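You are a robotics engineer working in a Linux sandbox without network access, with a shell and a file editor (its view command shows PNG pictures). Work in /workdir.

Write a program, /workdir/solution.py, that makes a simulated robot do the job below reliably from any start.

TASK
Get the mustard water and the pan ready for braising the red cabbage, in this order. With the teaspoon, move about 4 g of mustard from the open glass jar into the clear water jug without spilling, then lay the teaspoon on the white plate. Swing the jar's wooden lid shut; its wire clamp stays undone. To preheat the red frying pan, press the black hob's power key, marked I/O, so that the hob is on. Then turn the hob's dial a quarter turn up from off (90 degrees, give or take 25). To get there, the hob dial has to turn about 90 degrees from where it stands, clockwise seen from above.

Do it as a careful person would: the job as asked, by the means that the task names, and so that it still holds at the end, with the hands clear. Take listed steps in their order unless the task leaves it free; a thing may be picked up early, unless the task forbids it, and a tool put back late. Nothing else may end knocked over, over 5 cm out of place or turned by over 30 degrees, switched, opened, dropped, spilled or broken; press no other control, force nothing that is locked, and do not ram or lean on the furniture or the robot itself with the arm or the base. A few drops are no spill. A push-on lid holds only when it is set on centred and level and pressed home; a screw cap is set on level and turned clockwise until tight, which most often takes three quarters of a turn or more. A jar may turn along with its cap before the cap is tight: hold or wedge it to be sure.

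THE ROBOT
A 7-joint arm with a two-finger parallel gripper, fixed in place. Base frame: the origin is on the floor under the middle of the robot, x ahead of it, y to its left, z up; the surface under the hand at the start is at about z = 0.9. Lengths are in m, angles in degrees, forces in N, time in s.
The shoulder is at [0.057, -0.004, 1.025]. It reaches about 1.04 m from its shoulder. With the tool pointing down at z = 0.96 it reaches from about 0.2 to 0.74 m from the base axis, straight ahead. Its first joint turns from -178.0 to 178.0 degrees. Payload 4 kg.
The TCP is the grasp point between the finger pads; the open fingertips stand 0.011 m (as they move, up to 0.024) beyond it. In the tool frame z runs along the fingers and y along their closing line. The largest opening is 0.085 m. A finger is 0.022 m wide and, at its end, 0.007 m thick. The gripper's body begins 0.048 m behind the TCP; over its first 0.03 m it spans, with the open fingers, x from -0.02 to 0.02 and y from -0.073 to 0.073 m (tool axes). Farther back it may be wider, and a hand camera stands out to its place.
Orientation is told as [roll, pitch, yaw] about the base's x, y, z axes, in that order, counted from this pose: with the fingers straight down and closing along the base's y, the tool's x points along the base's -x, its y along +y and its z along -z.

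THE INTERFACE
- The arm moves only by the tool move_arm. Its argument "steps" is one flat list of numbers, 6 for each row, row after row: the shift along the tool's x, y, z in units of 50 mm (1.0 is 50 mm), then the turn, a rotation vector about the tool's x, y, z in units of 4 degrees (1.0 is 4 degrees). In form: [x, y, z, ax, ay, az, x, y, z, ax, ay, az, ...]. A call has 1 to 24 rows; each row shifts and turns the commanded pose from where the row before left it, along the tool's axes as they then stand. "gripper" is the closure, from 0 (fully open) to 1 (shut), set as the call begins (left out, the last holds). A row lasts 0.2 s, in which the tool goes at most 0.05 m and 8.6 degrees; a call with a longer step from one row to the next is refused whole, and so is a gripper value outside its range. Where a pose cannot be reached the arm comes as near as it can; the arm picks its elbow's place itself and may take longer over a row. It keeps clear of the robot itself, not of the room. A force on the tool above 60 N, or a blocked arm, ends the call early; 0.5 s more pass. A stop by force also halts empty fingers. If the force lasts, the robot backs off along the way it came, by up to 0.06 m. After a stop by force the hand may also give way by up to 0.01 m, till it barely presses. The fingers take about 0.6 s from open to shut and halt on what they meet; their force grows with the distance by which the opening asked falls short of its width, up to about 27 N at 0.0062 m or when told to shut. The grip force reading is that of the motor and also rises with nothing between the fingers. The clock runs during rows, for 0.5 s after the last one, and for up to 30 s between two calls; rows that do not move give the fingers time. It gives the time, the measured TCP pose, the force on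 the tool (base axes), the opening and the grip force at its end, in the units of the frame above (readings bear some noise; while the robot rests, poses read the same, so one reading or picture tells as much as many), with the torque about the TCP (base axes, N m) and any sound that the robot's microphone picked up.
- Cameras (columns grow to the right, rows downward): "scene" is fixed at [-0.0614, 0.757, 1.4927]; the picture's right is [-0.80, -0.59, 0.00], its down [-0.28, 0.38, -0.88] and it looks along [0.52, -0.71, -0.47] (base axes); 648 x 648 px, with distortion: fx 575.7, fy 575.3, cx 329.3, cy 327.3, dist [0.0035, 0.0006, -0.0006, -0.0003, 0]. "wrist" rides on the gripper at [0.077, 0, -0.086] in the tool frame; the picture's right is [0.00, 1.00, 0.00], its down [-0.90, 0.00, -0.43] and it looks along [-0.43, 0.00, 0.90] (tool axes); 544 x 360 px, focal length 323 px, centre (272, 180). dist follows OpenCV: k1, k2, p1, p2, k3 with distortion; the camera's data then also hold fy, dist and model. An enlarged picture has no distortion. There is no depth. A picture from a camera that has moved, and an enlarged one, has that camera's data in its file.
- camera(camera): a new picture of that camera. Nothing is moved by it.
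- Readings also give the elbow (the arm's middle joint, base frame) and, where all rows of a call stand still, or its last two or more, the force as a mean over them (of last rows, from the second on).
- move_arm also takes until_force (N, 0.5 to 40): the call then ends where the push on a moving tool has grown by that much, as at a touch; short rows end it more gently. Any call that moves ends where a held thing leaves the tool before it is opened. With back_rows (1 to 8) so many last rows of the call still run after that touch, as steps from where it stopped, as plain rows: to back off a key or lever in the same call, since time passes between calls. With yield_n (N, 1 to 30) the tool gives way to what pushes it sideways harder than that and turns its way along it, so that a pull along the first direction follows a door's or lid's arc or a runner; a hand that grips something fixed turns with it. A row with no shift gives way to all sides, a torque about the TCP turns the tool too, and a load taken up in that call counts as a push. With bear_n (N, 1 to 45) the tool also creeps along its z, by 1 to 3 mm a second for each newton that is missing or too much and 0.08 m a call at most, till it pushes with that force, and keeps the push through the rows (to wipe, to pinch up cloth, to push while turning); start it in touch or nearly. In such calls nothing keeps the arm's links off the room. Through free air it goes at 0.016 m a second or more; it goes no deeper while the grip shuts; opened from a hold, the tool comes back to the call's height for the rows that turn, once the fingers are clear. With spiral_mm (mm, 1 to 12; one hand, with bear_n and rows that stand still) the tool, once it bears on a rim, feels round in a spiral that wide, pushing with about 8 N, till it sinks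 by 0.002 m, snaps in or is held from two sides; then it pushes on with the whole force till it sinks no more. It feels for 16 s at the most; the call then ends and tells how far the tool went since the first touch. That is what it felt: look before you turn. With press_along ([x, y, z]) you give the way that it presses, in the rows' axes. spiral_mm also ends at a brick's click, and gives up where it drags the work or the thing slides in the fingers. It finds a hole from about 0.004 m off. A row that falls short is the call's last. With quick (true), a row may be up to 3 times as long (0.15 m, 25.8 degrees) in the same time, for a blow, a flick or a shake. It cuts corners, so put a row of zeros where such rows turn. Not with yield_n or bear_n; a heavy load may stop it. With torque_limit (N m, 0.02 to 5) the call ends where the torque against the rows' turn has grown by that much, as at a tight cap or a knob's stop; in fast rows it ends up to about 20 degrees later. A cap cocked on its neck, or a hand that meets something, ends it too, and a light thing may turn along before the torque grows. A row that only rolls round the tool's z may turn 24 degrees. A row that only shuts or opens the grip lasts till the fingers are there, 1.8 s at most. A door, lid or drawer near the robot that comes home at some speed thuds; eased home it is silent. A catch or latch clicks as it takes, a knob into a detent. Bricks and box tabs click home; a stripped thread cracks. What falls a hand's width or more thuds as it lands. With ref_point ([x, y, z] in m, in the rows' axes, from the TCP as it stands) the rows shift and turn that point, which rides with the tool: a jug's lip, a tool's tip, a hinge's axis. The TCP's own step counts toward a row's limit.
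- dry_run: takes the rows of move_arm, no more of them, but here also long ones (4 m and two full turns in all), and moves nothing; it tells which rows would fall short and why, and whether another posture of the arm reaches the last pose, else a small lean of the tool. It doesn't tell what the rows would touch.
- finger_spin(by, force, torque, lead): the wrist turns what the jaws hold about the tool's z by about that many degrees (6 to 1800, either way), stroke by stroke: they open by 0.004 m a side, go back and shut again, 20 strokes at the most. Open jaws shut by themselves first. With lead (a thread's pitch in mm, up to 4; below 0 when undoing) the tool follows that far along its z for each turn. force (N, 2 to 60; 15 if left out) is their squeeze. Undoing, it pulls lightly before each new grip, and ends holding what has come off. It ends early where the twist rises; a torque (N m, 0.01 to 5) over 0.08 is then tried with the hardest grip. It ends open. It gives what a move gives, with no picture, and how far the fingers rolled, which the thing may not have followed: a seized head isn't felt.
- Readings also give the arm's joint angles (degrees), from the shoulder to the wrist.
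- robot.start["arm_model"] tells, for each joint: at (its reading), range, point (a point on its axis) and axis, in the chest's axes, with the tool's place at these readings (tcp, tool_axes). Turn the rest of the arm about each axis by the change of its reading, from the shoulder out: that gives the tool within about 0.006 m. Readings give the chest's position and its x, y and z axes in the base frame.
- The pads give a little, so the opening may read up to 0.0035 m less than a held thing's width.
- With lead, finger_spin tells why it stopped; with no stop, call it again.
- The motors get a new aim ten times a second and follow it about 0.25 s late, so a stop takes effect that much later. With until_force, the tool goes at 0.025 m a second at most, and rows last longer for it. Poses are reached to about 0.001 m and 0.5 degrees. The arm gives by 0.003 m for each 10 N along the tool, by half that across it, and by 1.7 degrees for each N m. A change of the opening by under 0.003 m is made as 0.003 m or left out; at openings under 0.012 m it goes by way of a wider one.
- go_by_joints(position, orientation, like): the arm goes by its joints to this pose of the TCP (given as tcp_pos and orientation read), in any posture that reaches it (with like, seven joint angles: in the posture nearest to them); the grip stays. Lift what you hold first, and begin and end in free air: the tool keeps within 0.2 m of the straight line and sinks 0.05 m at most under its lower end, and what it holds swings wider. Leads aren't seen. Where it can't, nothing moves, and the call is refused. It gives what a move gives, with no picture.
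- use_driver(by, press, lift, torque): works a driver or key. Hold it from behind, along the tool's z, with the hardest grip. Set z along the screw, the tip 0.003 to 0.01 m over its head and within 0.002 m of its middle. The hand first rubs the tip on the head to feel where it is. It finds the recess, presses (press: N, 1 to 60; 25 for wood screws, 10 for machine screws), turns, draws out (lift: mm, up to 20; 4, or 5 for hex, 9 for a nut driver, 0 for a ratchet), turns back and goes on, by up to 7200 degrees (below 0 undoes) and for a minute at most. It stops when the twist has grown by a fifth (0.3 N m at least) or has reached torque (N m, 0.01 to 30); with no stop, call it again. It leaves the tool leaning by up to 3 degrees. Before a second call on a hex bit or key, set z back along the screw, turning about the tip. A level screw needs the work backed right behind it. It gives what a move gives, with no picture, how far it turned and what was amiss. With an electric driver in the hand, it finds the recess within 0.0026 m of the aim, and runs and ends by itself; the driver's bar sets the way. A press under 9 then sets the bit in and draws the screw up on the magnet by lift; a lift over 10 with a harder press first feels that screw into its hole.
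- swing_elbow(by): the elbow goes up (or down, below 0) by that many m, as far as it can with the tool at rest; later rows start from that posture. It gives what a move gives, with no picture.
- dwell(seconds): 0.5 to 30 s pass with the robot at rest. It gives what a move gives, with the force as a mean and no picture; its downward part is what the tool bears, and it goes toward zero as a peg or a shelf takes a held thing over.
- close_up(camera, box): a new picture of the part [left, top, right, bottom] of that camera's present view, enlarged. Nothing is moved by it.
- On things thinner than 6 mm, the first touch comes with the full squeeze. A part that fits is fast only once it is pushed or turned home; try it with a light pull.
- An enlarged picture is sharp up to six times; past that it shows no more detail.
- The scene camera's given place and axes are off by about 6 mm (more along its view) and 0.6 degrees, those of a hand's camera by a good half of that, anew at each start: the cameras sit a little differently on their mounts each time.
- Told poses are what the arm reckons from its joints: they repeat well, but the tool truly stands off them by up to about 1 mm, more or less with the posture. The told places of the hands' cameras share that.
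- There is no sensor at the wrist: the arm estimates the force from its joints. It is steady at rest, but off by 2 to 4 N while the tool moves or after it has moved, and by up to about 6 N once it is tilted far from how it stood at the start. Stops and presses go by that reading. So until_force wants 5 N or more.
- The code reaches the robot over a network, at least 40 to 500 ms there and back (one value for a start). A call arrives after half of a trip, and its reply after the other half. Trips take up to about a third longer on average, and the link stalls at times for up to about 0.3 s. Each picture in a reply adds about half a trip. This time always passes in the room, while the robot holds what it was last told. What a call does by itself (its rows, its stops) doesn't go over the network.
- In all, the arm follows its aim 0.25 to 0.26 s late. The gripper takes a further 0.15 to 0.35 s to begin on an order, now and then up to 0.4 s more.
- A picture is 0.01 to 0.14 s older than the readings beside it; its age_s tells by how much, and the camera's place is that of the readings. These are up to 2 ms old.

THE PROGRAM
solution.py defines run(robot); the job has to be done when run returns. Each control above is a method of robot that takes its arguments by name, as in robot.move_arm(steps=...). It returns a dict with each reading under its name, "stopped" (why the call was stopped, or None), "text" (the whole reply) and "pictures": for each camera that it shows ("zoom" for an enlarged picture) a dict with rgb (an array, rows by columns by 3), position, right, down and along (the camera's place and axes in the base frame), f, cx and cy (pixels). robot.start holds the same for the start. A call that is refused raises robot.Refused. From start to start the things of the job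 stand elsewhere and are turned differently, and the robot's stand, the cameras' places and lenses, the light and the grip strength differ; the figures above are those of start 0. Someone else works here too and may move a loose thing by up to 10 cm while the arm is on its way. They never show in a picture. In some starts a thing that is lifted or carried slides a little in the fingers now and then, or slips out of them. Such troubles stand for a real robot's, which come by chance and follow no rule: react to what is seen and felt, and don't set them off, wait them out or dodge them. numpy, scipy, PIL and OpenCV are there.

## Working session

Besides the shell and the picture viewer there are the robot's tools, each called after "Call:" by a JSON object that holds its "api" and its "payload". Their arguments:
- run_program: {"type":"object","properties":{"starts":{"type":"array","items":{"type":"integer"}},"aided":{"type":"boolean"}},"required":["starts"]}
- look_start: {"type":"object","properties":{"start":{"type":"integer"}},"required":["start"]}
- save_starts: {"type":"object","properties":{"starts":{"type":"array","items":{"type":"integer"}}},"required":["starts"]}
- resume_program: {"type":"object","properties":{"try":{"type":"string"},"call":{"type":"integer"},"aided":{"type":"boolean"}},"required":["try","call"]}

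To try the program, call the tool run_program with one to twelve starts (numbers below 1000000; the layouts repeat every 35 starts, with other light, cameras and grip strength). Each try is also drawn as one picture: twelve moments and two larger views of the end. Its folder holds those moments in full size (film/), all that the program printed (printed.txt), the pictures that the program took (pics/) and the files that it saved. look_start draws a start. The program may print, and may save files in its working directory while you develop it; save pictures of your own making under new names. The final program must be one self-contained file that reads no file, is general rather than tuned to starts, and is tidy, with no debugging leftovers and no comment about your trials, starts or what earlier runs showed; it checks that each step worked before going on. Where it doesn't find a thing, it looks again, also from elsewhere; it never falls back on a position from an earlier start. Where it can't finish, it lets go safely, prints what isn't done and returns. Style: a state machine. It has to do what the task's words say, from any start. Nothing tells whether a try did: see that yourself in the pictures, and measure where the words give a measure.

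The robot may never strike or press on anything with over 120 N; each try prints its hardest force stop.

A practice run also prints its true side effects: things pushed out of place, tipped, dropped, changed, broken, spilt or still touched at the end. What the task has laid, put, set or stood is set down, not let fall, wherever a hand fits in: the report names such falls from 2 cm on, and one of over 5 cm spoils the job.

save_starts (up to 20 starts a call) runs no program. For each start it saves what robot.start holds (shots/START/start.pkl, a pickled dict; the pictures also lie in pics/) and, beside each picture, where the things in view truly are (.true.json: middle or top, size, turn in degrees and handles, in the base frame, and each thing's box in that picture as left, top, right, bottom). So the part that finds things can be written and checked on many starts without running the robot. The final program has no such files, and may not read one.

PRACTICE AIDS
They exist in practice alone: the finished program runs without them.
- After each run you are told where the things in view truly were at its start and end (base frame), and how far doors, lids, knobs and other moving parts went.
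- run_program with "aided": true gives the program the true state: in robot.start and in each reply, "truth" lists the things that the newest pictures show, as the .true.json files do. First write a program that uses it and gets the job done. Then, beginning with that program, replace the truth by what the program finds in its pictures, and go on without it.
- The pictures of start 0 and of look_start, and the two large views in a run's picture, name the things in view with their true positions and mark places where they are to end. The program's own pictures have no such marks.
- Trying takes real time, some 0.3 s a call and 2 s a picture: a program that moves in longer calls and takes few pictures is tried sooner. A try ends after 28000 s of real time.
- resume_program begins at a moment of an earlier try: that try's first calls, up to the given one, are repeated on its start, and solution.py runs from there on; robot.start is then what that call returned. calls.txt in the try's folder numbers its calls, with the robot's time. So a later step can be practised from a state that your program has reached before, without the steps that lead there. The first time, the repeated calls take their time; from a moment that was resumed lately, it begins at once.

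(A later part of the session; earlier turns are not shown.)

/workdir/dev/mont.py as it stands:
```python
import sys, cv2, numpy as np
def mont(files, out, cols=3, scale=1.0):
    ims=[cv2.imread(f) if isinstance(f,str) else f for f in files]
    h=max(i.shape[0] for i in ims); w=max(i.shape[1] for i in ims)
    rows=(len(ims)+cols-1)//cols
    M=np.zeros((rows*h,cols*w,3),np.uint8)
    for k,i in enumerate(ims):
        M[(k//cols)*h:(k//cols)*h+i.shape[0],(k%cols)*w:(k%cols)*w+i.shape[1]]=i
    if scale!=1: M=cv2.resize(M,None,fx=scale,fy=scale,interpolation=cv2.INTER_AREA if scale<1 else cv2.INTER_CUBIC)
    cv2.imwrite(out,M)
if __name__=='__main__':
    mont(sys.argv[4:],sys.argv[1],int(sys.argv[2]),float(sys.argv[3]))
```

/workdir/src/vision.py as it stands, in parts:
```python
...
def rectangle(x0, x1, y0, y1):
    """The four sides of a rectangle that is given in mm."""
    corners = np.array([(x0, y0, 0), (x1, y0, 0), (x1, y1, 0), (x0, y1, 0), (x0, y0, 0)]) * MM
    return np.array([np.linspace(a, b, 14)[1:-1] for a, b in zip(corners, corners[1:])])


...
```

View /workdir/runs/046_start32/film.png

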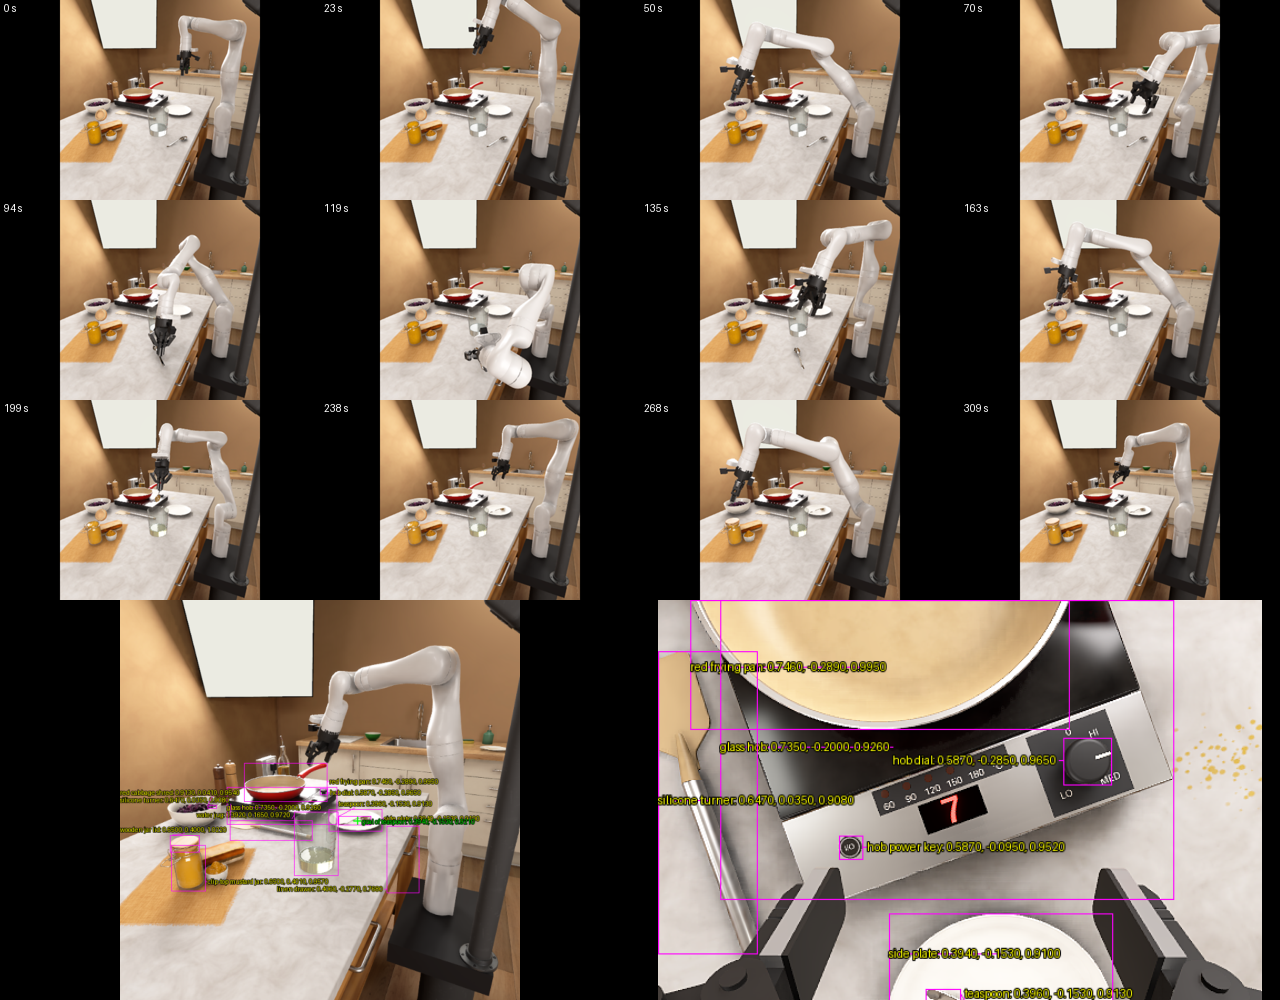

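Call:
{"api": "run_program", "payload": {"starts": [497723,486927,448997,885311,516512,783102,422792,194238,913469,174007,196401,490285]}}

```text
start 497723: the program ran to its end; ended at 253 s after 128 calls; force stops 0; side effects: none; picture: runs/047_start497723/film.png
truly, at the start (base frame, m): teaspoon middle [0.388, 0.424, 0.907], turned -56.0 degrees; clip-top mustard jar middle [0.65, 0.251, 0.957], turned -76.0 degrees; water jug middle [0.307, 0.021, 0.972], turned 95.0 degrees; side plate middle [0.347, -0.275, 0.91], turned 161.0 degrees; wooden jar lid middle [0.67, 0.172, 1.022], turned to 125.0 degrees (shut 0.0, open 125.0); hob power key middle [0.587, -0.245, 0.952], slid to -0.0 (shut 0.0, open 0.002); hob dial middle [0.587, -0.435, 0.965], turned to 0.0 degrees (shut 0.0, open 235.0)
truly, at the end (base frame, m): teaspoon middle [0.348, -0.274, 0.913], turned 50.0 degrees; clip-top mustard jar middle [0.65, 0.251, 0.957], turned -75.0 degrees; water jug middle [0.307, 0.021, 0.972], turned 95.0 degrees; side plate middle [0.347, -0.275, 0.91], turned 161.0 degrees; wooden jar lid middle [0.65, 0.25, 1.022], turned to -0.0 degrees (shut 0.0, open 125.0); hob power key middle [0.587, -0.245, 0.952], slid to -0.0 (shut 0.0, open 0.002); hob dial middle [0.587, -0.435, 0.965], turned to 90.4 degrees (shut 0.0, open 235.0); red frying pan middle [0.746, -0.439, 0.995], turned -108.0 degrees; glass hob middle [0.735, -0.35, 0.926], turned -90.0 degrees; silicone turner middle [0.647, -0.115, 0.908], turned -180.0 degrees; red cabbage shred middle [0.904, -0.09, 0.945], turned 176.0 degrees
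truly, parts that move: wooden jar lid turns from 0 (shut) to 125 (open) degrees: 125 at the start, -0 to 125 on the way, -0 at the end; hob power key slides from 0 (shut) to 2 (open) mm: -0 at the start, -0 to 0.8 on the way, -0 at the end; hob dial turns from 0 (shut) to 235 (open) degrees: 0 at the start, 0 to 90.4 on the way, 90.4 at the end; wire clamp lever turns from 0 (shut) to 155 (open) degrees: 155 at the start, 153.7 to 155 on the way, 153.7 at the end; wire clamp bow slides from 0 (shut) to 9 (open) mm: -0 at the start, -0 to -0 on the way, -0 at the end; wire clamp loop turns from 0 (shut) to 235 (open) degrees: 235 at the start, 235 to 235 on the way, 235 at the end
All done.

start 486927: the program ran to its end; ended at 243 s after 127 calls; force stops 0; side effects: none; picture: runs/047_start486927/film.png
truly, at the start (base frame, m): teaspoon middle [0.241, 0.399, 0.907], turned 85.0 degrees; clip-top mustard jar middle [0.65, 0.351, 0.957], turned -76.0 degrees; water jug middle [0.334, 0.111, 0.972], turned 121.0 degrees; side plate middle [0.362, -0.226, 0.91], turned 35.0 degrees; wooden jar lid middle [0.67, 0.272, 1.022], turned to 125.0 degrees (shut 0.0, open 125.0); hob power key middle [0.587, -0.145, 0.952], slid to -0.0 (shut 0.0, open 0.002); hob dial middle [0.587, -0.335, 0.965], turned to 0.0 degrees (shut 0.0, open 235.0); red frying pan middle [0.746, -0.339, 0.995], turned -108.0 degrees
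truly, at the end (base frame, m): teaspoon middle [0.362, -0.226, 0.913], turned 60.0 degrees; clip-top mustard jar middle [0.65, 0.351, 0.957], turned -75.0 degrees; water jug middle [0.334, 0.111, 0.972], turned 121.0 degrees; side plate middle [0.362, -0.226, 0.91], turned 35.0 degrees; wooden jar lid middle [0.65, 0.35, 1.022], turned to -0.0 degrees (shut 0.0, open 125.0); hob power key middle [0.587, -0.145, 0.952], slid to -0.0 (shut 0.0, open 0.002); hob dial middle [0.587, -0.335, 0.965], turned to 89.5 degrees (shut 0.0, open 235.0); red frying pan middle [0.746, -0.339, 0.995], turned -108.0 degrees; glass hob middle [0.735, -0.25, 0.926], turned -90.0 degrees; silicone turner middle [0.647, -0.015, 0.908], turned 180.0 degrees; red cabbage shred middle [0.913, -0.009, 0.954], turned -123.0 degrees
truly, parts that move: wooden jar lid turns from 0 (shut) to 125 (open) degrees: 125 at the start, -0 to 125 on the way, -0 at the end; hob power key slides from 0 (shut) to 2 (open) mm: -0 at the start, -0 to 1 on the way, -0 at the end; hob dial turns from 0 (shut) to 235 (open) degrees: 0 at the start, 0 to 89.5 on the way, 89.5 at the end; wire clamp lever turns from 0 (shut) to 155 (open) degrees: 155 at the start, 153.1 to 155 on the way, 153.1 at the end; wire clamp bow slides from 0 (shut) to 9 (open) mm: -0 at the start, -0 to -0 on the way, -0 at the end; wire clamp loop turns from 0 (shut) to 235 (open) degrees: 235 at the start, 235 to 235 on the way, 235 at the end
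All done.

start 448997: the program ran to its end; ended at 313 s after 160 calls; force stops 0; side effects: none; picture: runs/047_start448997/film.png
truly, at the start (base frame, m): teaspoon middle [0.416, 0.519, 0.907], turned -83.0 degrees; clip-top mustard jar middle [0.65, 0.351, 0.957], turned -76.0 degrees; water jug middle [0.282, 0.33, 0.972], turned 97.0 degrees; side plate middle [0.325, -0.274, 0.91], turned -88.0 degrees; wooden jar lid middle [0.67, 0.272, 1.022], turned to 125.0 degrees (shut 0.0, open 125.0); hob power key middle [0.587, -0.145, 0.952], slid to -0.0 (shut 0.0, open 0.002); hob dial middle [0.587, -0.335, 0.965], turned to 0.0 degrees (shut 0.0, open 235.0); heap of mustard middle [0.595, 0.294, 0.927]; little mustard dish middle [0.595, 0.293, 0.918], turned -92.0 degrees; hot dog bun middle [0.656, 0.24, 0.931]; frankfurter sausage middle [0.65, 0.247, 0.927]; silicone turner middle [0.647, -0.015, 0.908], turned 180.0 degrees; wire clamp lever middle [0.637, 0.401, 1.017], turned to 155.0 degrees (shut 0.0, open 155.0)
truly, at the end (base frame, m): teaspoon middle [0.325, -0.274, 0.913], turned 51.0 degrees; clip-top mustard jar middle [0.65, 0.351, 0.957], turned -76.0 degrees; water jug middle [0.282, 0.33, 0.972], turned 97.0 degrees; side plate middle [0.325, -0.274, 0.91], turned -88.0 degrees; wooden jar lid middle [0.65, 0.35, 1.021], turned to -0.0 degrees (shut 0.0, open 125.0); hob power key middle [0.587, -0.145, 0.952], slid to -0.0 (shut 0.0, open 0.002); hob dial middle [0.587, -0.335, 0.965], turned to 89.6 degrees (shut 0.0, open 235.0); red frying pan middle [0.746, -0.339, 0.995], turned -108.0 degrees; glass hob middle [0.735, -0.25, 0.926], turned -90.0 degrees; silicone turner middle [0.647, -0.015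, 0.908], turned 180.0 degrees; red cabbage shred middle [0.913, -0.009, 0.954], turned -123.0 degrees
truly, parts that move: wooden jar lid turns from 0 (shut) to 125 (open) degrees: 125 at the start, -0 to 125 on the way, -0 at the end; hob power key slides from 0 (shut) to 2 (open) mm: -0 at the start, -0 to 0.9 on the way, -0 at the end; hob dial turns from 0 (shut) to 235 (open) degrees: 0 at the start, 0 to 89.6 on the way, 89.6 at the end; wire clamp lever turns from 0 (shut) to 155 (open) degrees: 155 at the start, 153.2 to 155 on the way, 153.2 at the end; wire clamp bow slides from 0 (shut) to 9 (open) mm: -0 at the start, -0 to -0 on the way, -0 at the end; wire clamp loop turns from 0 (shut) to 235 (open) degrees: 235 at the start, 235 to 235 on the way, 235 at the end
reach_jar: the arm did not get there: stopped in row 7: the held thing left the tool; the commanded pose is now the measured one
All done.

start 885311: the program ran to its end; ended at 208 s after 110 calls; force stops 0; side effects: none; picture: runs/047_start885311/film.png
truly, at the start (base frame, m): teaspoon middle [0.414, 0.289, 0.907], turned -68.0 degrees; clip-top mustard jar middle [0.7, 0.301, 0.957], turned -76.0 degrees; water jug middle [0.375, 0.097, 0.972], turned -146.0 degrees; side plate middle [0.392, -0.359, 0.91], turned 164.0 degrees; wooden jar lid middle [0.72, 0.222, 1.022], turned to 125.0 degrees (shut 0.0, open 125.0); hob power key middle [0.637, -0.195, 0.952], slid to -0.0 (shut 0.0, open 0.002); hob dial middle [0.637, -0.385, 0.965], turned to 0.0 degrees (shut 0.0, open 235.0); heap of mustard middle [0.645, 0.244, 0.927]; little mustard dish middle [0.645, 0.243, 0.918], turned -92.0 degrees; wire clamp lever middle [0.687, 0.351, 1.017],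 turned to 155.0 degrees (shut 0.0, open 155.0); wire clamp loop middle [0.684, 0.363, 1.006], turned to 235.0 degrees (shut 0.0, open 235.0); wire clamp bow middle [0.68, 0.377, 1.007], slid to -0.0 (shut 0.0, open 0.009); utensil drawer middle [0.456, 0.2, 0.768], slid to 0.0 (shut 0.0, open 0.34)
truly, at the end (base frame, m): teaspoon middle [0.392, -0.357, 0.913], turned 20.0 degrees; clip-top mustard jar middle [0.7, 0.301, 0.957], turned -76.0 degrees; water jug middle [0.375, 0.097, 0.972], turned -146.0 degrees; side plate middle [0.392, -0.359, 0.91], turned 164.0 degrees; wooden jar lid middle [0.7, 0.3, 1.021], turned to -0.0 degrees (shut 0.0, open 125.0); hob power key middle [0.637, -0.195, 0.952], slid to -0.0 (shut 0.0, open 0.002); hob dial middle [0.637, -0.385, 0.965], turned to 89.9 degrees (shut 0.0, open 235.0); red frying pan middle [0.796, -0.389, 0.995], turned -108.0 degrees; glass hob middle [0.785, -0.3, 0.926], turned -90.0 degrees; silicone turner middle [0.697, -0.065, 0.908], turned 180.0 degrees
truly, parts that move: wooden jar lid turns from 0 (shut) to 125 (open) degrees: 125 at the start, -0 to 125 on the way, -0 at the end; hob power key slides from 0 (shut) to 2 (open) mm: -0 at the start, -0 to 0.9 on the way, -0 at the end; hob dial turns from 0 (shut) to 235 (open) degrees: 0 at the start, 0 to 89.9 on the way, 89.9 at the end; wire clamp lever turns from 0 (shut) to 155 (open) degrees: 155 at the start, 153.6 to 155 on the way, 153.6 at the end; wire clamp loop turns from 0 (shut) to 235 (open) degrees: 235 at the start, 235 to 235 on the way, 235 at the end; wire clamp bow slides from 0 (shut) to 9 (open) mm: -0 at the start, -0 to -0 on the way, -0 at the end; utensil drawer slides from 0 (shut) to 340 (open) mm: 0 at the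 start, 0 to 0 on the way, 0 at the end
All done.

start 516512: the program ran to its end; ended at 253 s after 130 calls; force stops 0; side effects: none; picture: runs/047_start516512/film.png
truly, at the start (base frame, m): teaspoon middle [0.416, 0.519, 0.907], turned -83.0 degrees; clip-top mustard jar middle [0.65, 0.351, 0.957], turned -76.0 degrees; water jug middle [0.282, 0.33, 0.972], turned 97.0 degrees; side plate middle [0.325, -0.274, 0.91], turned -88.0 degrees; wooden jar lid middle [0.67, 0.272, 1.022], turned to 125.0 degrees (shut 0.0, open 125.0); hob power key middle [0.587, -0.145, 0.952], slid to -0.0 (shut 0.0, open 0.002); hob dial middle [0.587, -0.335, 0.965], turned to 0.0 degrees (shut 0.0, open 235.0); heap of mustard middle [0.595, 0.294, 0.927]; little mustard dish middle [0.595, 0.293, 0.918], turned -92.0 degrees; hot dog bun middle [0.656, 0.24, 0.931]; frankfurter sausage middle [0.65, 0.247, 0.927]; wire clamp lever middle [0.637, 0.401, 1.017], turned to 155.0 degrees (shut 0.0, open 155.0); wire clamp loop middle [0.634, 0.413, 1.006], turned to 235.0 degrees (shut 0.0, open 235.0); wire clamp bow middle [0.63, 0.427, 1.007], slid to -0.0 (shut 0.0, open 0.009); silicone turner middle [0.647, -0.015, 0.908], turned 180.0 degrees; burlap cloth middle [0.664, 0.329, 0.901], its own corners [[0.467, 0.436, 0.901], [0.617, 0.109, 0.901], [0.862, 0.222, 0.901], [0.715, 0.55, 0.901]], 100% lying open
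truly, at the end (base frame, m): teaspoon middle [0.324, -0.274, 0.913], turned 50.0 degrees; clip-top mustard jar middle [0.65, 0.351, 0.957], turned -76.0 degrees; water jug middle [0.282, 0.33, 0.972], turned 97.0 degrees; side plate middle [0.325, -0.274, 0.91], turned -88.0 degrees; wooden jar lid middle [0.65, 0.35, 1.021], turned to -0.0 degrees (shut 0.0, open 125.0); hob power key middle [0.587, -0.145, 0.952], slid to -0.0 (shut 0.0, open 0.002); hob dial middle [0.587, -0.335, 0.965], turned to 89.9 degrees (shut 0.0, open 235.0); red frying pan middle [0.746, -0.339, 0.995], turned -108.0 degrees; glass hob middle [0.735, -0.25, 0.926], turned -90.0 degrees; silicone turner middle [0.647, -0.015, 0.908], turned 180.0 degrees
truly, parts that move: wooden jar lid turns from 0 (shut) to 125 (open) degrees: 125 at the start, -0 to 125 on the way, -0 at the end; hob power key slides from 0 (shut) to 2 (open) mm: -0 at the start, -0 to 0.8 on the way, -0 at the end; hob dial turns from 0 (shut) to 235 (open) degrees: 0 at the start, 0 to 90 on the way, 89.9 at the end; wire clamp lever turns from 0 (shut) to 155 (open) degrees: 155 at the start, 153.4 to 155 on the way, 153.4 at the end; wire clamp loop turns from 0 (shut) to 235 (open) degrees: 235 at the start, 235 to 235 on the way, 235 at the end; wire clamp bow slides from 0 (shut) to 9 (open) mm: -0 at the start, -0 to -0 on the way, -0 at the end
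All done.

start 783102: the program ran to its end; ended at 328 s after 138 calls; force stops 0; side effects: none; picture: runs/047_start783102/film.png
truly, at the start (base frame, m): teaspoon middle [0.382, 0.126, 0.907], turned -43.0 degrees; clip-top mustard jar middle [0.65, 0.151, 0.957], turned -76.0 degrees; water jug middle [0.339, -0.099, 0.972], turned 9.0 degrees; side plate middle [0.389, -0.435, 0.91], turned -120.0 degrees; wooden jar lid middle [0.67, 0.072, 1.022], turned to 125.0 degrees (shut 0.0, open 125.0); hob power key middle [0.587, -0.345, 0.952], slid to -0.0 (shut 0.0, open 0.002); hob dial middle [0.587, -0.535, 0.965], turned to 0.0 degrees (shut 0.0, open 235.0)
truly, at the end (base frame, m): teaspoon middle [0.389, -0.435, 0.913], turned 0.0 degrees; clip-top mustard jar middle [0.65, 0.151, 0.957], turned -75.0 degrees; water jug middle [0.339, -0.099, 0.972], turned 9.0 degrees; side plate middle [0.389, -0.435, 0.91], turned -121.0 degrees; wooden jar lid middle [0.65, 0.15, 1.021], turned to -0.0 degrees (shut 0.0, open 125.0); hob power key middle [0.587, -0.345, 0.952], slid to -0.0 (shut 0.0, open 0.002); hob dial middle [0.587, -0.535, 0.965], turned to 90.0 degrees (shut 0.0, open 235.0); red frying pan middle [0.746, -0.539, 0.995], turned -108.0 degrees; glass hob middle [0.735, -0.45, 0.926], turned -90.0 degrees; silicone turner middle [0.647, -0.215, 0.908], turned -180.0 degrees; red cabbage shred middle [0.891, -0.162, 0.954], turned 126.0 degrees
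truly, parts that move: wooden jar lid turns from 0 (shut) to 125 (open) degrees: 125 at the start, -0 to 125 on the way, -0 at the end; hob power key slides from 0 (shut) to 2 (open) mm: -0 at the start, -0 to 0.4 on the way, -0 at the end; hob dial turns from 0 (shut) to 235 (open) degrees: 0 at the start, 0 to 90 on the way, 90 at the end; wire clamp bow slides from 0 (shut) to 9 (open) mm: -0 at the start, -0 to -0 on the way, -0 at the end; wire clamp lever turns from 0 (shut) to 155 (open) degrees: 155 at the start, 152.8 to 155 on the way, 152.8 at the end; wire clamp loop turns from 0 (shut) to 235 (open) degrees: 235 at the start, 235 to 235 on the way, 235 at the end
All done.

start 422792: the program ran to its end; ended at 253 s after 126 calls; force stops 0; side effects: none; picture: runs/047_start422792/film.png
truly, at the start (base frame, m): teaspoon middle [0.423, 0.236, 0.907], turned -153.0 degrees; clip-top mustard jar middle [0.7, 0.301, 0.957], turned -76.0 degrees; water jug middle [0.367, 0.117, 0.972], turned 0.0 degrees; side plate middle [0.394, -0.221, 0.91], turned 8.0 degrees; wooden jar lid middle [0.72, 0.222, 1.022], turned to 125.0 degrees (shut 0.0, open 125.0); hob power key middle [0.637, -0.195, 0.952], slid to -0.0 (shut 0.0, open 0.002); hob dial middle [0.637, -0.385, 0.965], turned to 0.0 degrees (shut 0.0, open 235.0); wire clamp lever middle [0.687, 0.351, 1.017], turned to 155.0 degrees (shut 0.0, open 155.0); wire clamp bow middle [0.68, 0.377, 1.007], slid to -0.0 (shut 0.0, open 0.009); wire clamp loop middle [0.684, 0.363, 1.006], turned to 235.0 degrees (shut 0.0, open 235.0); heap of mustard middle [0.645, 0.244, 0.927]; little mustard dish middle [0.645, 0.243, 0.918], turned -92.0 degrees
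truly, at the end (base frame, m): teaspoon middle [0.394, -0.219, 0.913], turned -130.0 degrees; clip-top mustard jar middle [0.7, 0.301, 0.957], turned -76.0 degrees; water jug middle [0.367, 0.117, 0.972], turned 0.0 degrees; side plate middle [0.394, -0.221, 0.91], turned 8.0 degrees; wooden jar lid middle [0.7, 0.3, 1.022], turned to -0.0 degrees (shut 0.0, open 125.0); hob power key middle [0.637, -0.195, 0.952], slid to -0.0 (shut 0.0, open 0.002); hob dial middle [0.637, -0.385, 0.965], turned to 89.7 degrees (shut 0.0, open 235.0); red frying pan middle [0.796, -0.389, 0.995], turned -108.0 degrees; glass hob middle [0.785, -0.3, 0.926], turned -90.0 degrees; silicone turner middle [0.697, -0.065, 0.908], turned 180.0 degrees
truly, parts that move: wooden jar lid turns from 0 (shut) to 125 (open) degrees: 125 at the start, -0 to 125 on the way, -0 at the end; hob power key slides from 0 (shut) to 2 (open) mm: -0 at the start, -0 to 0.9 on the way, -0 at the end; hob dial turns from 0 (shut) to 235 (open) degrees: 0 at the start, 0 to 89.7 on the way, 89.7 at the end; wire clamp lever turns from 0 (shut) to 155 (open) degrees: 155 at the start, 153.1 to 155 on the way, 153.1 at the end; wire clamp bow slides from 0 (shut) to 9 (open) mm: -0 at the start, -0 to -0 on the way, -0 at the end; wire clamp loop turns from 0 (shut) to 235 (open) degrees: 235 at the start, 235 to 235 on the way, 235 at the end
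All done.

start 194238: the program ran to its end; ended at 263 s after 127 calls; force stops 0; side effects: none; picture: runs/047_start194238/film.png
truly, at the start (base frame, m): teaspoon middle [0.388, 0.424, 0.907], turned -56.0 degrees; clip-top mustard jar middle [0.65, 0.251, 0.957], turned -76.0 degrees; water jug middle [0.307, 0.021, 0.972], turned 95.0 degrees; side plate middle [0.347, -0.275, 0.91], turned 161.0 degrees; wooden jar lid middle [0.67, 0.172, 1.022], turned to 125.0 degrees (shut 0.0, open 125.0); hob power key middle [0.587, -0.245, 0.952], slid to -0.0 (shut 0.0, open 0.002); hob dial middle [0.587, -0.435, 0.965], turned to 0.0 degrees (shut 0.0, open 235.0); heap of mustard middle [0.595, 0.194, 0.927]; little mustard dish middle [0.595, 0.193, 0.918], turned -92.0 degrees; hot dog bun middle [0.656, 0.14, 0.931]; frankfurter sausage middle [0.65, 0.147, 0.927]; silicone turner middle [0.647, -0.115, 0.908], turned -180.0 degrees; wire clamp lever middle [0.637, 0.301, 1.017], turned to 155.0 degrees (shut 0.0, open 155.0); wire clamp loop middle [0.634, 0.313, 1.006], turned to 235.0 degrees (shut 0.0, open 235.0); wire clamp bow middle [0.63, 0.327, 1.007], slid to -0.0 (shut 0.0, open 0.009)
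truly, at the end (base frame, m): teaspoon middle [0.347, -0.273, 0.913], turned 50.0 degrees; clip-top mustard jar middle [0.65, 0.251, 0.957], turned -76.0 degrees; water jug middle [0.307, 0.021, 0.972], turned 95.0 degrees; side plate middle [0.347, -0.275, 0.91], turned 161.0 degrees; wooden jar lid middle [0.65, 0.25, 1.021], turned to -0.0 degrees (shut 0.0, open 125.0); hob power key middle [0.587, -0.245, 0.952], slid to -0.0 (shut 0.0, open 0.002); hob dial middle [0.587, -0.435, 0.965], turned to 90.6 degrees (shut 0.0, open 235.0); red frying pan middle [0.746, -0.439, 0.995], turned -108.0 degrees; glass hob middle [0.735, -0.35, 0.926], turned -90.0 degrees; silicone turner middle [0.647, -0.115, 0.908], turned -180.0 degrees; red cabbage shred middle [0.913, -0.109, 0.954], turned -123.0 degrees; red cabbage shred middle [0.904, -0.09, 0.945], turned 176.0 degrees
truly, parts that move: wooden jar lid turns from 0 (shut) to 125 (open) degrees: 125 at the start, -0 to 125 on the way, -0 at the end; hob power key slides from 0 (shut) to 2 (open) mm: -0 at the start, -0 to 0.9 on the way, -0 at the end; hob dial turns from 0 (shut) to 235 (open) degrees: 0 at the start, 0 to 90.8 on the way, 90.6 at the end; wire clamp lever turns from 0 (shut) to 155 (open) degrees: 155 at the start, 153.4 to 155 on the way, 153.4 at the end; wire clamp loop turns from 0 (shut) to 235 (open) degrees: 235 at the start, 235 to 235 on the way, 235 at the end; wire clamp bow slides from 0 (shut) to 9 (open) mm: -0 at the start, -0 to -0 on the way, -0 at the end
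All done.

start 913469: the program ran to its end; ended at 236 s after 126 calls; force stops 0; side effects: none; picture: runs/047_start913469/film.png
truly, at the start (base frame, m): teaspoon middle [0.372, 0.604, 0.907], turned 148.0 degrees; clip-top mustard jar middle [0.65, 0.401, 0.957], turned -76.0 degrees; water jug middle [0.378, 0.202, 0.972], turned 1.0 degrees; side plate middle [0.4, -0.192, 0.91], turned -25.0 degrees; wooden jar lid middle [0.67, 0.322, 1.022], turned to 125.0 degrees (shut 0.0, open 125.0); hob power key middle [0.587, -0.095, 0.952], slid to -0.0 (shut 0.0, open 0.002); hob dial middle [0.587, -0.285, 0.965], turned to 0.0 degrees (shut 0.0, open 235.0)
truly, at the end (base frame, m): teaspoon middle [0.402, -0.19, 0.913], turned 70.0 degrees; clip-top mustard jar middle [0.65, 0.401, 0.957], turned -76.0 degrees; water jug middle [0.378, 0.202, 0.972], turned 1.0 degrees; side plate middle [0.4, -0.192, 0.91], turned -25.0 degrees; wooden jar lid middle [0.65, 0.4, 1.021], turned to -0.0 degrees (shut 0.0, open 125.0); hob power key middle [0.587, -0.095, 0.952], slid to -0.0 (shut 0.0, open 0.002); hob dial middle [0.587, -0.285, 0.965], turned to 90.3 degrees (shut 0.0, open 235.0); red frying pan middle [0.746, -0.289, 0.995], turned -108.0 degrees; glass hob middle [0.735, -0.2, 0.926], turned -90.0 degrees; silicone turner middle [0.648, 0.035, 0.908], turned 180.0 degrees; linen drawer middle [0.406, -0.277, 0.768], slid to 0.0 (shut 0.0, open 0.34)
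truly, parts that move: wooden jar lid turns from 0 (shut) to 125 (open) degrees: 125 at the start, -0 to 125 on the way, -0 at the end; hob power key slides from 0 (shut) to 2 (open) mm: -0 at the start, -0 to 0.9 on the way, -0 at the end; hob dial turns from 0 (shut) to 235 (open) degrees: 0 at the start, 0 to 90.3 on the way, 90.3 at the end; wire clamp lever turns from 0 (shut) to 155 (open) degrees: 155 at the start, 154.1 to 155 on the way, 154.1 at the end; wire clamp loop turns from 0 (shut) to 235 (open) degrees: 235 at the start, 235 to 235 on the way, 235 at the end; wire clamp bow slides from 0 (shut) to 9 (open) mm: -0 at the start, -0 to -0 on the way, -0 at the end; utensil drawer slides from 0 (shut) to 340 (open) mm: 0 at the start, 0 to 0 on the way, 0 at the end; linen drawer slides from 0 (shut) to 340 (open) mm: 0 at the start, 0 to 0 on the way, 0 at the end
All done.

start 174007: the program ran to its end; ended at 259 s after 127 calls; force stops 0; side effects: none; picture: runs/047_start174007/film.png
truly, at the start (base frame, m): teaspoon middle [0.283, 0.465, 0.907], turned -62.0 degrees; clip-top mustard jar middle [0.7, 0.301, 0.957], turned -76.0 degrees; water jug middle [0.383, 0.032, 0.972], turned -171.0 degrees; side plate middle [0.417, -0.256, 0.91], turned 109.0 degrees; wooden jar lid middle [0.72, 0.222, 1.022], turned to 125.0 degrees (shut 0.0, open 125.0); hob power key middle [0.637, -0.195, 0.952], slid to -0.0 (shut 0.0, open 0.002); hob dial middle [0.637, -0.385, 0.965], turned to 0.0 degrees (shut 0.0, open 235.0); wire clamp lever middle [0.687, 0.351, 1.017], turned to 155.0 degrees (shut 0.0, open 155.0); heap of mustard middle [0.645, 0.244, 0.927]; little mustard dish middle [0.645, 0.243, 0.918], turned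 -92.0 degrees
truly, at the end (base frame, m): teaspoon middle [0.416, -0.256, 0.913], turned 60.0 degrees; clip-top mustard jar middle [0.7, 0.301, 0.957], turned -76.0 degrees; water jug middle [0.383, 0.032, 0.972], turned -171.0 degrees; side plate middle [0.417, -0.256, 0.91], turned 109.0 degrees; wooden jar lid middle [0.7, 0.3, 1.022], turned to -0.0 degrees (shut 0.0, open 125.0); hob power key middle [0.637, -0.195, 0.952], slid to -0.0 (shut 0.0, open 0.002); hob dial middle [0.637, -0.385, 0.965], turned to 90.6 degrees (shut 0.0, open 235.0); red frying pan middle [0.796, -0.389, 0.995], turned -108.0 degrees; glass hob middle [0.785, -0.3, 0.926], turned -90.0 degrees; silicone turner middle [0.697, -0.065, 0.908], turned 180.0 degrees; linen drawer middle [0.456, -0.377, 0.768], slid to 0.0 (shut 0.0, open 0.34)
truly, parts that move: wooden jar lid turns from 0 (shut) to 125 (open) degrees: 125 at the start, -0 to 125 on the way, -0 at the end; hob power key slides from 0 (shut) to 2 (open) mm: -0 at the start, -0 to 0.9 on the way, -0 at the end; hob dial turns from 0 (shut) to 235 (open) degrees: 0 at the start, 0 to 90.6 on the way, 90.6 at the end; wire clamp lever turns from 0 (shut) to 155 (open) degrees: 155 at the start, 153.1 to 155 on the way, 153.1 at the end; utensil drawer slides from 0 (shut) to 340 (open) mm: 0 at the start, 0 to 0 on the way, 0 at the end; wire clamp loop turns from 0 (shut) to 235 (open) degrees: 235 at the start, 235 to 235 on the way, 235 at the end; wire clamp bow slides from 0 (shut) to 9 (open) mm: -0 at the start, -0 to -0 on the way, -0 at the end; cutlery drawer slides from 0 (shut) to 340 (open) mm: 0 at the start, 0 to 0 on the way, 0 at the end
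All done.

start 196401: the program ran to its end; ended at 252 s after 132 calls; force stops 0; side effects: none; picture: runs/047_start196401/film.png
truly, at the start (base frame, m): teaspoon middle [0.232, 0.254, 0.907], turned 92.0 degrees; clip-top mustard jar middle [0.65, 0.351, 0.957], turned -76.0 degrees; water jug middle [0.367, 0.073, 0.972], turned 175.0 degrees; side plate middle [0.351, -0.226, 0.91], turned 76.0 degrees; wooden jar lid middle [0.67, 0.272, 1.022], turned to 125.0 degrees (shut 0.0, open 125.0); hob power key middle [0.587, -0.145, 0.952], slid to -0.0 (shut 0.0, open 0.002); hob dial middle [0.587, -0.335, 0.965], turned to 0.0 degrees (shut 0.0, open 235.0); heap of mustard middle [0.595, 0.294, 0.927]; little mustard dish middle [0.595, 0.293, 0.918], turned -92.0 degrees; wire clamp lever middle [0.637, 0.401, 1.017], turned to 155.0 degrees (shut 0.0, open 155.0); frankfurter sausage middle [0.65, 0.247, 0.927]; hot dog bun middle [0.656, 0.24, 0.931]; wire clamp loop middle [0.634, 0.413, 1.006], turned to 235.0 degrees (shut 0.0, open 235.0); wire clamp bow middle [0.63, 0.427, 1.007], slid to -0.0 (shut 0.0, open 0.009)
truly, at the end (base frame, m): teaspoon middle [0.353, -0.223, 0.913], turned 60.0 degrees; clip-top mustard jar middle [0.65, 0.351, 0.957], turned -76.0 degrees; water jug middle [0.367, 0.073, 0.972], turned 175.0 degrees; side plate middle [0.351, -0.226, 0.91], turned 76.0 degrees; wooden jar lid middle [0.65, 0.35, 1.021], turned to -0.0 degrees (shut 0.0, open 125.0); hob power key middle [0.587, -0.145, 0.952], slid to -0.0 (shut 0.0, open 0.002); hob dial middle [0.587, -0.335, 0.965], turned to 90.2 degrees (shut 0.0, open 235.0); red frying pan middle [0.746, -0.339, 0.995], turned -108.0 degrees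; glass hob middle [0.735, -0.25, 0.926], turned -90.0 degrees; silicone turner middle [0.647, -0.015, 0.908], turned 180.0 degrees; red cabbage shred middle [0.913, -0.009, 0.954], turned -123.0 degrees
truly, parts that move: wooden jar lid turns from 0 (shut) to 125 (open) degrees: 125 at the start, -0 to 125 on the way, -0 at the end; hob power key slides from 0 (shut) to 2 (open) mm: -0 at the start, -0 to 1 on the way, -0 at the end; hob dial turns from 0 (shut) to 235 (open) degrees: 0 at the start, 0 to 90.2 on the way, 90.2 at the end; wire clamp lever turns from 0 (shut) to 155 (open) degrees: 155 at the start, 154.2 to 155 on the way, 154.2 at the end; wire clamp loop turns from 0 (shut) to 235 (open) degrees: 235 at the start, 235 to 235 on the way, 235 at the end; wire clamp bow slides from 0 (shut) to 9 (open) mm: -0 at the start, -0 to -0 on the way, -0 at the end
All done.

start 490285: the program ran to its end; ended at 263 s after 130 calls; force stops 0; side effects: none; picture: runs/047_start490285/film.png
truly, at the start (base frame, m): teaspoon middle [0.416, 0.401, 0.907], turned -95.0 degrees; clip-top mustard jar middle [0.7, 0.351, 0.957], turned -76.0 degrees; water jug middle [0.352, 0.007, 0.972], turned 100.0 degrees; side plate middle [0.439, -0.278, 0.91], turned -144.0 degrees; wooden jar lid middle [0.72, 0.272, 1.022], turned to 125.0 degrees (shut 0.0, open 125.0); hob power key middle [0.637, -0.145, 0.952], slid to -0.0 (shut 0.0, open 0.002); hob dial middle [0.637, -0.335, 0.965], turned to 0.0 degrees (shut 0.0, open 235.0)
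truly, at the end (base frame, m): teaspoon middle [0.438, -0.279, 0.913], turned 50.0 degrees; clip-top mustard jar middle [0.7, 0.351, 0.957], turned -76.0 degrees; water jug middle [0.352, 0.007, 0.972], turned 100.0 degrees; side plate middle [0.439, -0.278, 0.91], turned -144.0 degrees; wooden jar lid middle [0.7, 0.35, 1.021], turned to -0.0 degrees (shut 0.0, open 125.0); hob power key middle [0.637, -0.145, 0.952], slid to -0.0 (shut 0.0, open 0.002); hob dial middle [0.637, -0.335, 0.965], turned to 89.7 degrees (shut 0.0, open 235.0); red frying pan middle [0.796, -0.339, 0.995], turned -108.0 degrees; glass hob middle [0.785, -0.25, 0.926], turned -90.0 degrees; silicone turner middle [0.697, -0.015, 0.908], turned 180.0 degrees
truly, parts that move: wooden jar lid turns from 0 (shut) to 125 (open) degrees: 125 at the start, -0 to 125 on the way, -0 at the end; hob power key slides from 0 (shut) to 2 (open) mm: -0 at the start, -0 to 0.9 on the way, -0 at the end; hob dial turns from 0 (shut) to 235 (open) degrees: 0 at the start, 0 to 89.7 on the way, 89.7 at the end; wire clamp lever turns from 0 (shut) to 155 (open) degrees: 155 at the start, 153.4 to 155 on the way, 153.4 at the end; wire clamp loop turns from 0 (shut) to 235 (open) degrees: 235 at the start, 235 to 235 on the way, 235 at the end; wire clamp bow slides from 0 (shut) to 9 (open) mm: -0 at the start, -0 to -0 on the way, -0 at the end
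All done.
```

```bash
cd /workdir && md5sum solution.py && wc -l solution.py && ls -d runs/04[67]_start* && cat dev/vl.py && ls runs/047_start783102 runs/047_start783102/pics runs/047_start783102/film && cat runs/047_start783102/printed.txt
```

```text
94477370ced0b6828b6d6e52e470b8e7  solution.py
1568 solution.py
runs/046_start30
runs/046_start31
runs/046_start32
runs/046_start33
runs/046_start34
runs/047_start174007
runs/047_start194238
runs/047_start196401
runs/047_start422792
runs/047_start448997
runs/047_start486927
runs/047_start490285
runs/047_start497723
runs/047_start516512
runs/047_start783102
runs/047_start885311
runs/047_start913469
import glob, pickle, time, sys, os
sys.path.insert(0,'/workdir/dev')
from mont import mont
exec(open('/workdir/src/base.py').read()+open('/workdir/src/vision.py').read(), globals())
np.set_printoptions(precision=2, suppress=True, linewidth=200)
def load(f):
    d=pickle.load(open(f,'rb')); d['T']={t['name']:t for t in d['truth']} if d.get('truth') else {}; d['tool']=Pose(d['p'],d['R']); return d
RUNS=sorted(glob.glob('/workdir/runs/009*')+glob.glob('/workdir/runs/01*'))
def files(run,name): return sorted(glob.glob('%s/[0-9][0-9]_%s.pkl'%(run,name)))
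CAL={}
def cal(run):
    if run not in CAL:
        fs=files(run,'look') or files(run,'look_around')[:6] or sorted(glob.glob(run+'/look?.pkl'))
        P=[load(f)['pic']['rgb'] for f in fs]; CAL[run]=calibrate(P), counter_tint(P)
    return CAL[run]
def getview(f):
    d=load(f); c=(Pose(*d['mount']),d['tint']) if d.get('mount') else cal(os.path.dirname(f)); v=wrist_view(d['pic'],d['tool'],d.get('width',0.0852),*c); v.spoon=d['tool']@Pose(*d['hold']) if d.get('hold') else None; v.d=d; v.T=d['T']; v.name=f[14:-4]; return v
RUNS8=sorted(glob.glob('/workdir/runs/008*'))
def show(img,lo=0,hi=1.4):
    img=np.nan_to_num(img,nan=lo); im=np.clip((img-lo)/(hi-lo)*255,0,255).astype(np.uint8)
    return np.ascontiguousarray(im[:,:,::-1]) if im.ndim==3 else cv2.cvtColor(im,8)
def dots(im,uv,c=(0,0,255),r=0):
    for u in np.reshape(uv,(-1,2)):
        if np.isfinite(u).all(): cv2.circle(im,(int(round(u[0])),int(round(u[1]))),r,c,-1)
    return im
def label(im,t): cv2.putText(im,t,(3,12),0,0.4,(255,0,0)); return im
def rect(v,img,c,half,res):
    g=np.arange(-half,half,res); P=np.stack(np.broadcast_arrays(c[0]-g[:,None],c[1]-g[None,:],c[2]),-1)
    return v.read(img,v.pixels(P))
def out(ims,cols,scale=1.0): mont(ims,'/workdir/view/a.png',cols,scale)
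def looks(r): return [getview(f) for f in files(r,'look') or files(r,'look_around')[:6] or sorted(glob.glob(r+'/look?.pkl'))]
def tjug(T): t=T['water jug']; return vec(*t['centre'])-0.0148*heading(t['yaw'])
def tspoon(T,sign=1): t=T['teaspoon']; return lying(vec(*t['centre']), t['yaw'], sign*t['tilt']) @ Pose(vec(0.0475, 0, 0.0026), np.eye(3))
LAST={}
_peak=Plan.peak
def peak(self,scores,yaw=0):
    r=_peak(self,scores,yaw); far=np.hypot(*(self.points[...,:2]-r[1].p[:2]).transpose(2,0,1))>0.05
    LAST.setdefault('all',[]).append((r[0],r[1])); LAST['all'].append(_peak(self,np.where(far,scores,-9))); return r
Plan.peak=peak
def second(p,far=0.05):
    a=[s for s,q in LAST.pop('all') if apart(p,q.p)>far]; return max(a) if a else -9

def tspoon_signed(T):
    t=T['teaspoon']; S=np.array([-69.5,-55,-40,-25,-10,0,15,20,30,36,44,50,56,62,66,69.5]); H=np.array([1.5,0,1.5,4,7,8.6,11.3,11,4.5,2,.4,0,.6,2.5,5,9.5])
    lo=np.c_[S-47.5,0*S,H-9.6]*MM; hi=SPOON_SHAPE*vec(1,0,1)*MM
    return min((tspoon(T,k) for k in (1,-1)),key=lambda P:abs(P.apply(lo)[:,2].min()-t['foot_top_z'][0])+abs(P.apply(hi)[:,2].max()-t['foot_top_z'][1]))

def G(*names): return [f for n in names for f in sorted(glob.glob('/workdir/runs/*/[0-9][0-9]_%s.pkl'%n)+glob.glob('/workdir/runs/008*/%s.pkl'%n))]
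def tpanel(T): k=vec(*T['hob power key']['centre']); d=vec(*T['hob dial']['pivot']); return lying(at_height((k+d)/2,0.952),angle_of(d-k))
def tjar(T): return lying(at_height(T['clip-top mustard jar']['centre'],JAR_RIM),angle_of(T['wooden jar lid']['axis'])-90)

WORKTOP = Area(vec(0.47, 0.05), vec(0.33, 0.72))
runs/047_start783102:
calls.txt
film
film.png
pics
printed.txt
solution.py

runs/047_start783102/film:
00_0s.png
01_20s.png
02_57s.png
03_74s.png
04_92s.png
05_112s.png
06_146s.png
07_177s.png
08_208s.png
09_249s.png
10_293s.png
11_328s.png

runs/047_start783102/pics:
000_scene.json
000_scene.png
000_wrist.json
000_wrist.png
005_wrist.json
005_wrist.png
008_wrist.json
008_wrist.png
012_wrist.json
012_wrist.png
014_wrist.json
014_wrist.png
017_wrist.json
017_wrist.png
019_wrist.json
019_wrist.png
022_wrist.json
022_wrist.png
024_wrist.json
024_wrist.png
026_zoom.json
026_zoom.png
028_wrist.json
028_wrist.png
029_zoom.json
029_zoom.png
036_zoom.json
036_zoom.png
056_wrist.json
056_wrist.png
057_zoom.json
057_zoom.png
063_zoom.json
063_zoom.png
071_zoom.json
071_zoom.png
075_zoom.json
075_zoom.png
076_zoom.json
076_zoom.png
078_zoom.json
078_zoom.png
079_zoom.json
079_zoom.png
087_zoom.json
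087_zoom.png
089_zoom.json
089_zoom.png
090_zoom.json
090_zoom.png
098_zoom.json
098_zoom.png
101_zoom.json
101_zoom.png
103_wrist.json
103_wrist.png
106_zoom.json
106_zoom.png
113_zoom.json
113_zoom.png
114_wrist.json
114_wrist.png
116_zoom.json
116_zoom.png
117_wrist.json
117_wrist.png
126_wrist.json
126_wrist.png
127_zoom.json
127_zoom.png
130_wrist.json
130_wrist.png
131_zoom.json
131_zoom.png
133_zoom.json
133_zoom.png
142_zoom.json
142_zoom.png
144_wrist.json
144_wrist.png
145_zoom.json
145_zoom.png
147_wrist.json
147_wrist.png
154_wrist.json
154_wrist.png
155_zoom.json
155_zoom.png
156_zoom.json
156_zoom.png
158_wrist.json
158_wrist.png
168_wrist.json
168_wrist.png
169_zoom.json
169_zoom.png
171_zoom.json
171_zoom.png
All done.
```

```bash
cd /workdir && cat > dev/final_check.py <<'EOF'
import glob, sys, cv2, numpy as np
runs=sorted(glob.glob('/workdir/runs/04[67]_start*'))
def tile(f,t,w=300,h=220):
    im=cv2.imread(f); s=min(w/im.shape[1],h/im.shape[0]); im=cv2.resize(im,None,fx=s,fy=s,interpolation=cv2.INTER_AREA)
    o=np.zeros((h,w,3),np.uint8); o[:im.shape[0],:im.shape[1]]=im
    cv2.rectangle(o,(0,0),(w,14),(255,255,255),-1); cv2.putText(o,t,(2,11),0,0.4,(0,0,0)); return o
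def grid(ts,cols,name):
    while len(ts)%cols: ts.append(np.zeros_like(ts[0]))
    cv2.imwrite(name,np.vstack([np.hstack(ts[i:i+cols]) for i in range(0,len(ts),cols)]))
ts=[]
for r in runs:
    z=sorted(glob.glob(r+'/pics/*_zoom.png'))
    for f in z[-2:]: ts.append(tile(f,r.split('start')[1]+' '+f.split('/')[-1][:3]))
grid(ts,6,'/workdir/view/a.png')
ts=[]
for r in runs:
    z=sorted(glob.glob(r+'/film/11_*.png'))
    ts.append(tile(z[-1],r.split('start')[1],380,330))
grid(ts,5,'/workdir/view/b.png')
EOF
python3 dev/final_check.py
```

```text
(no output)
```

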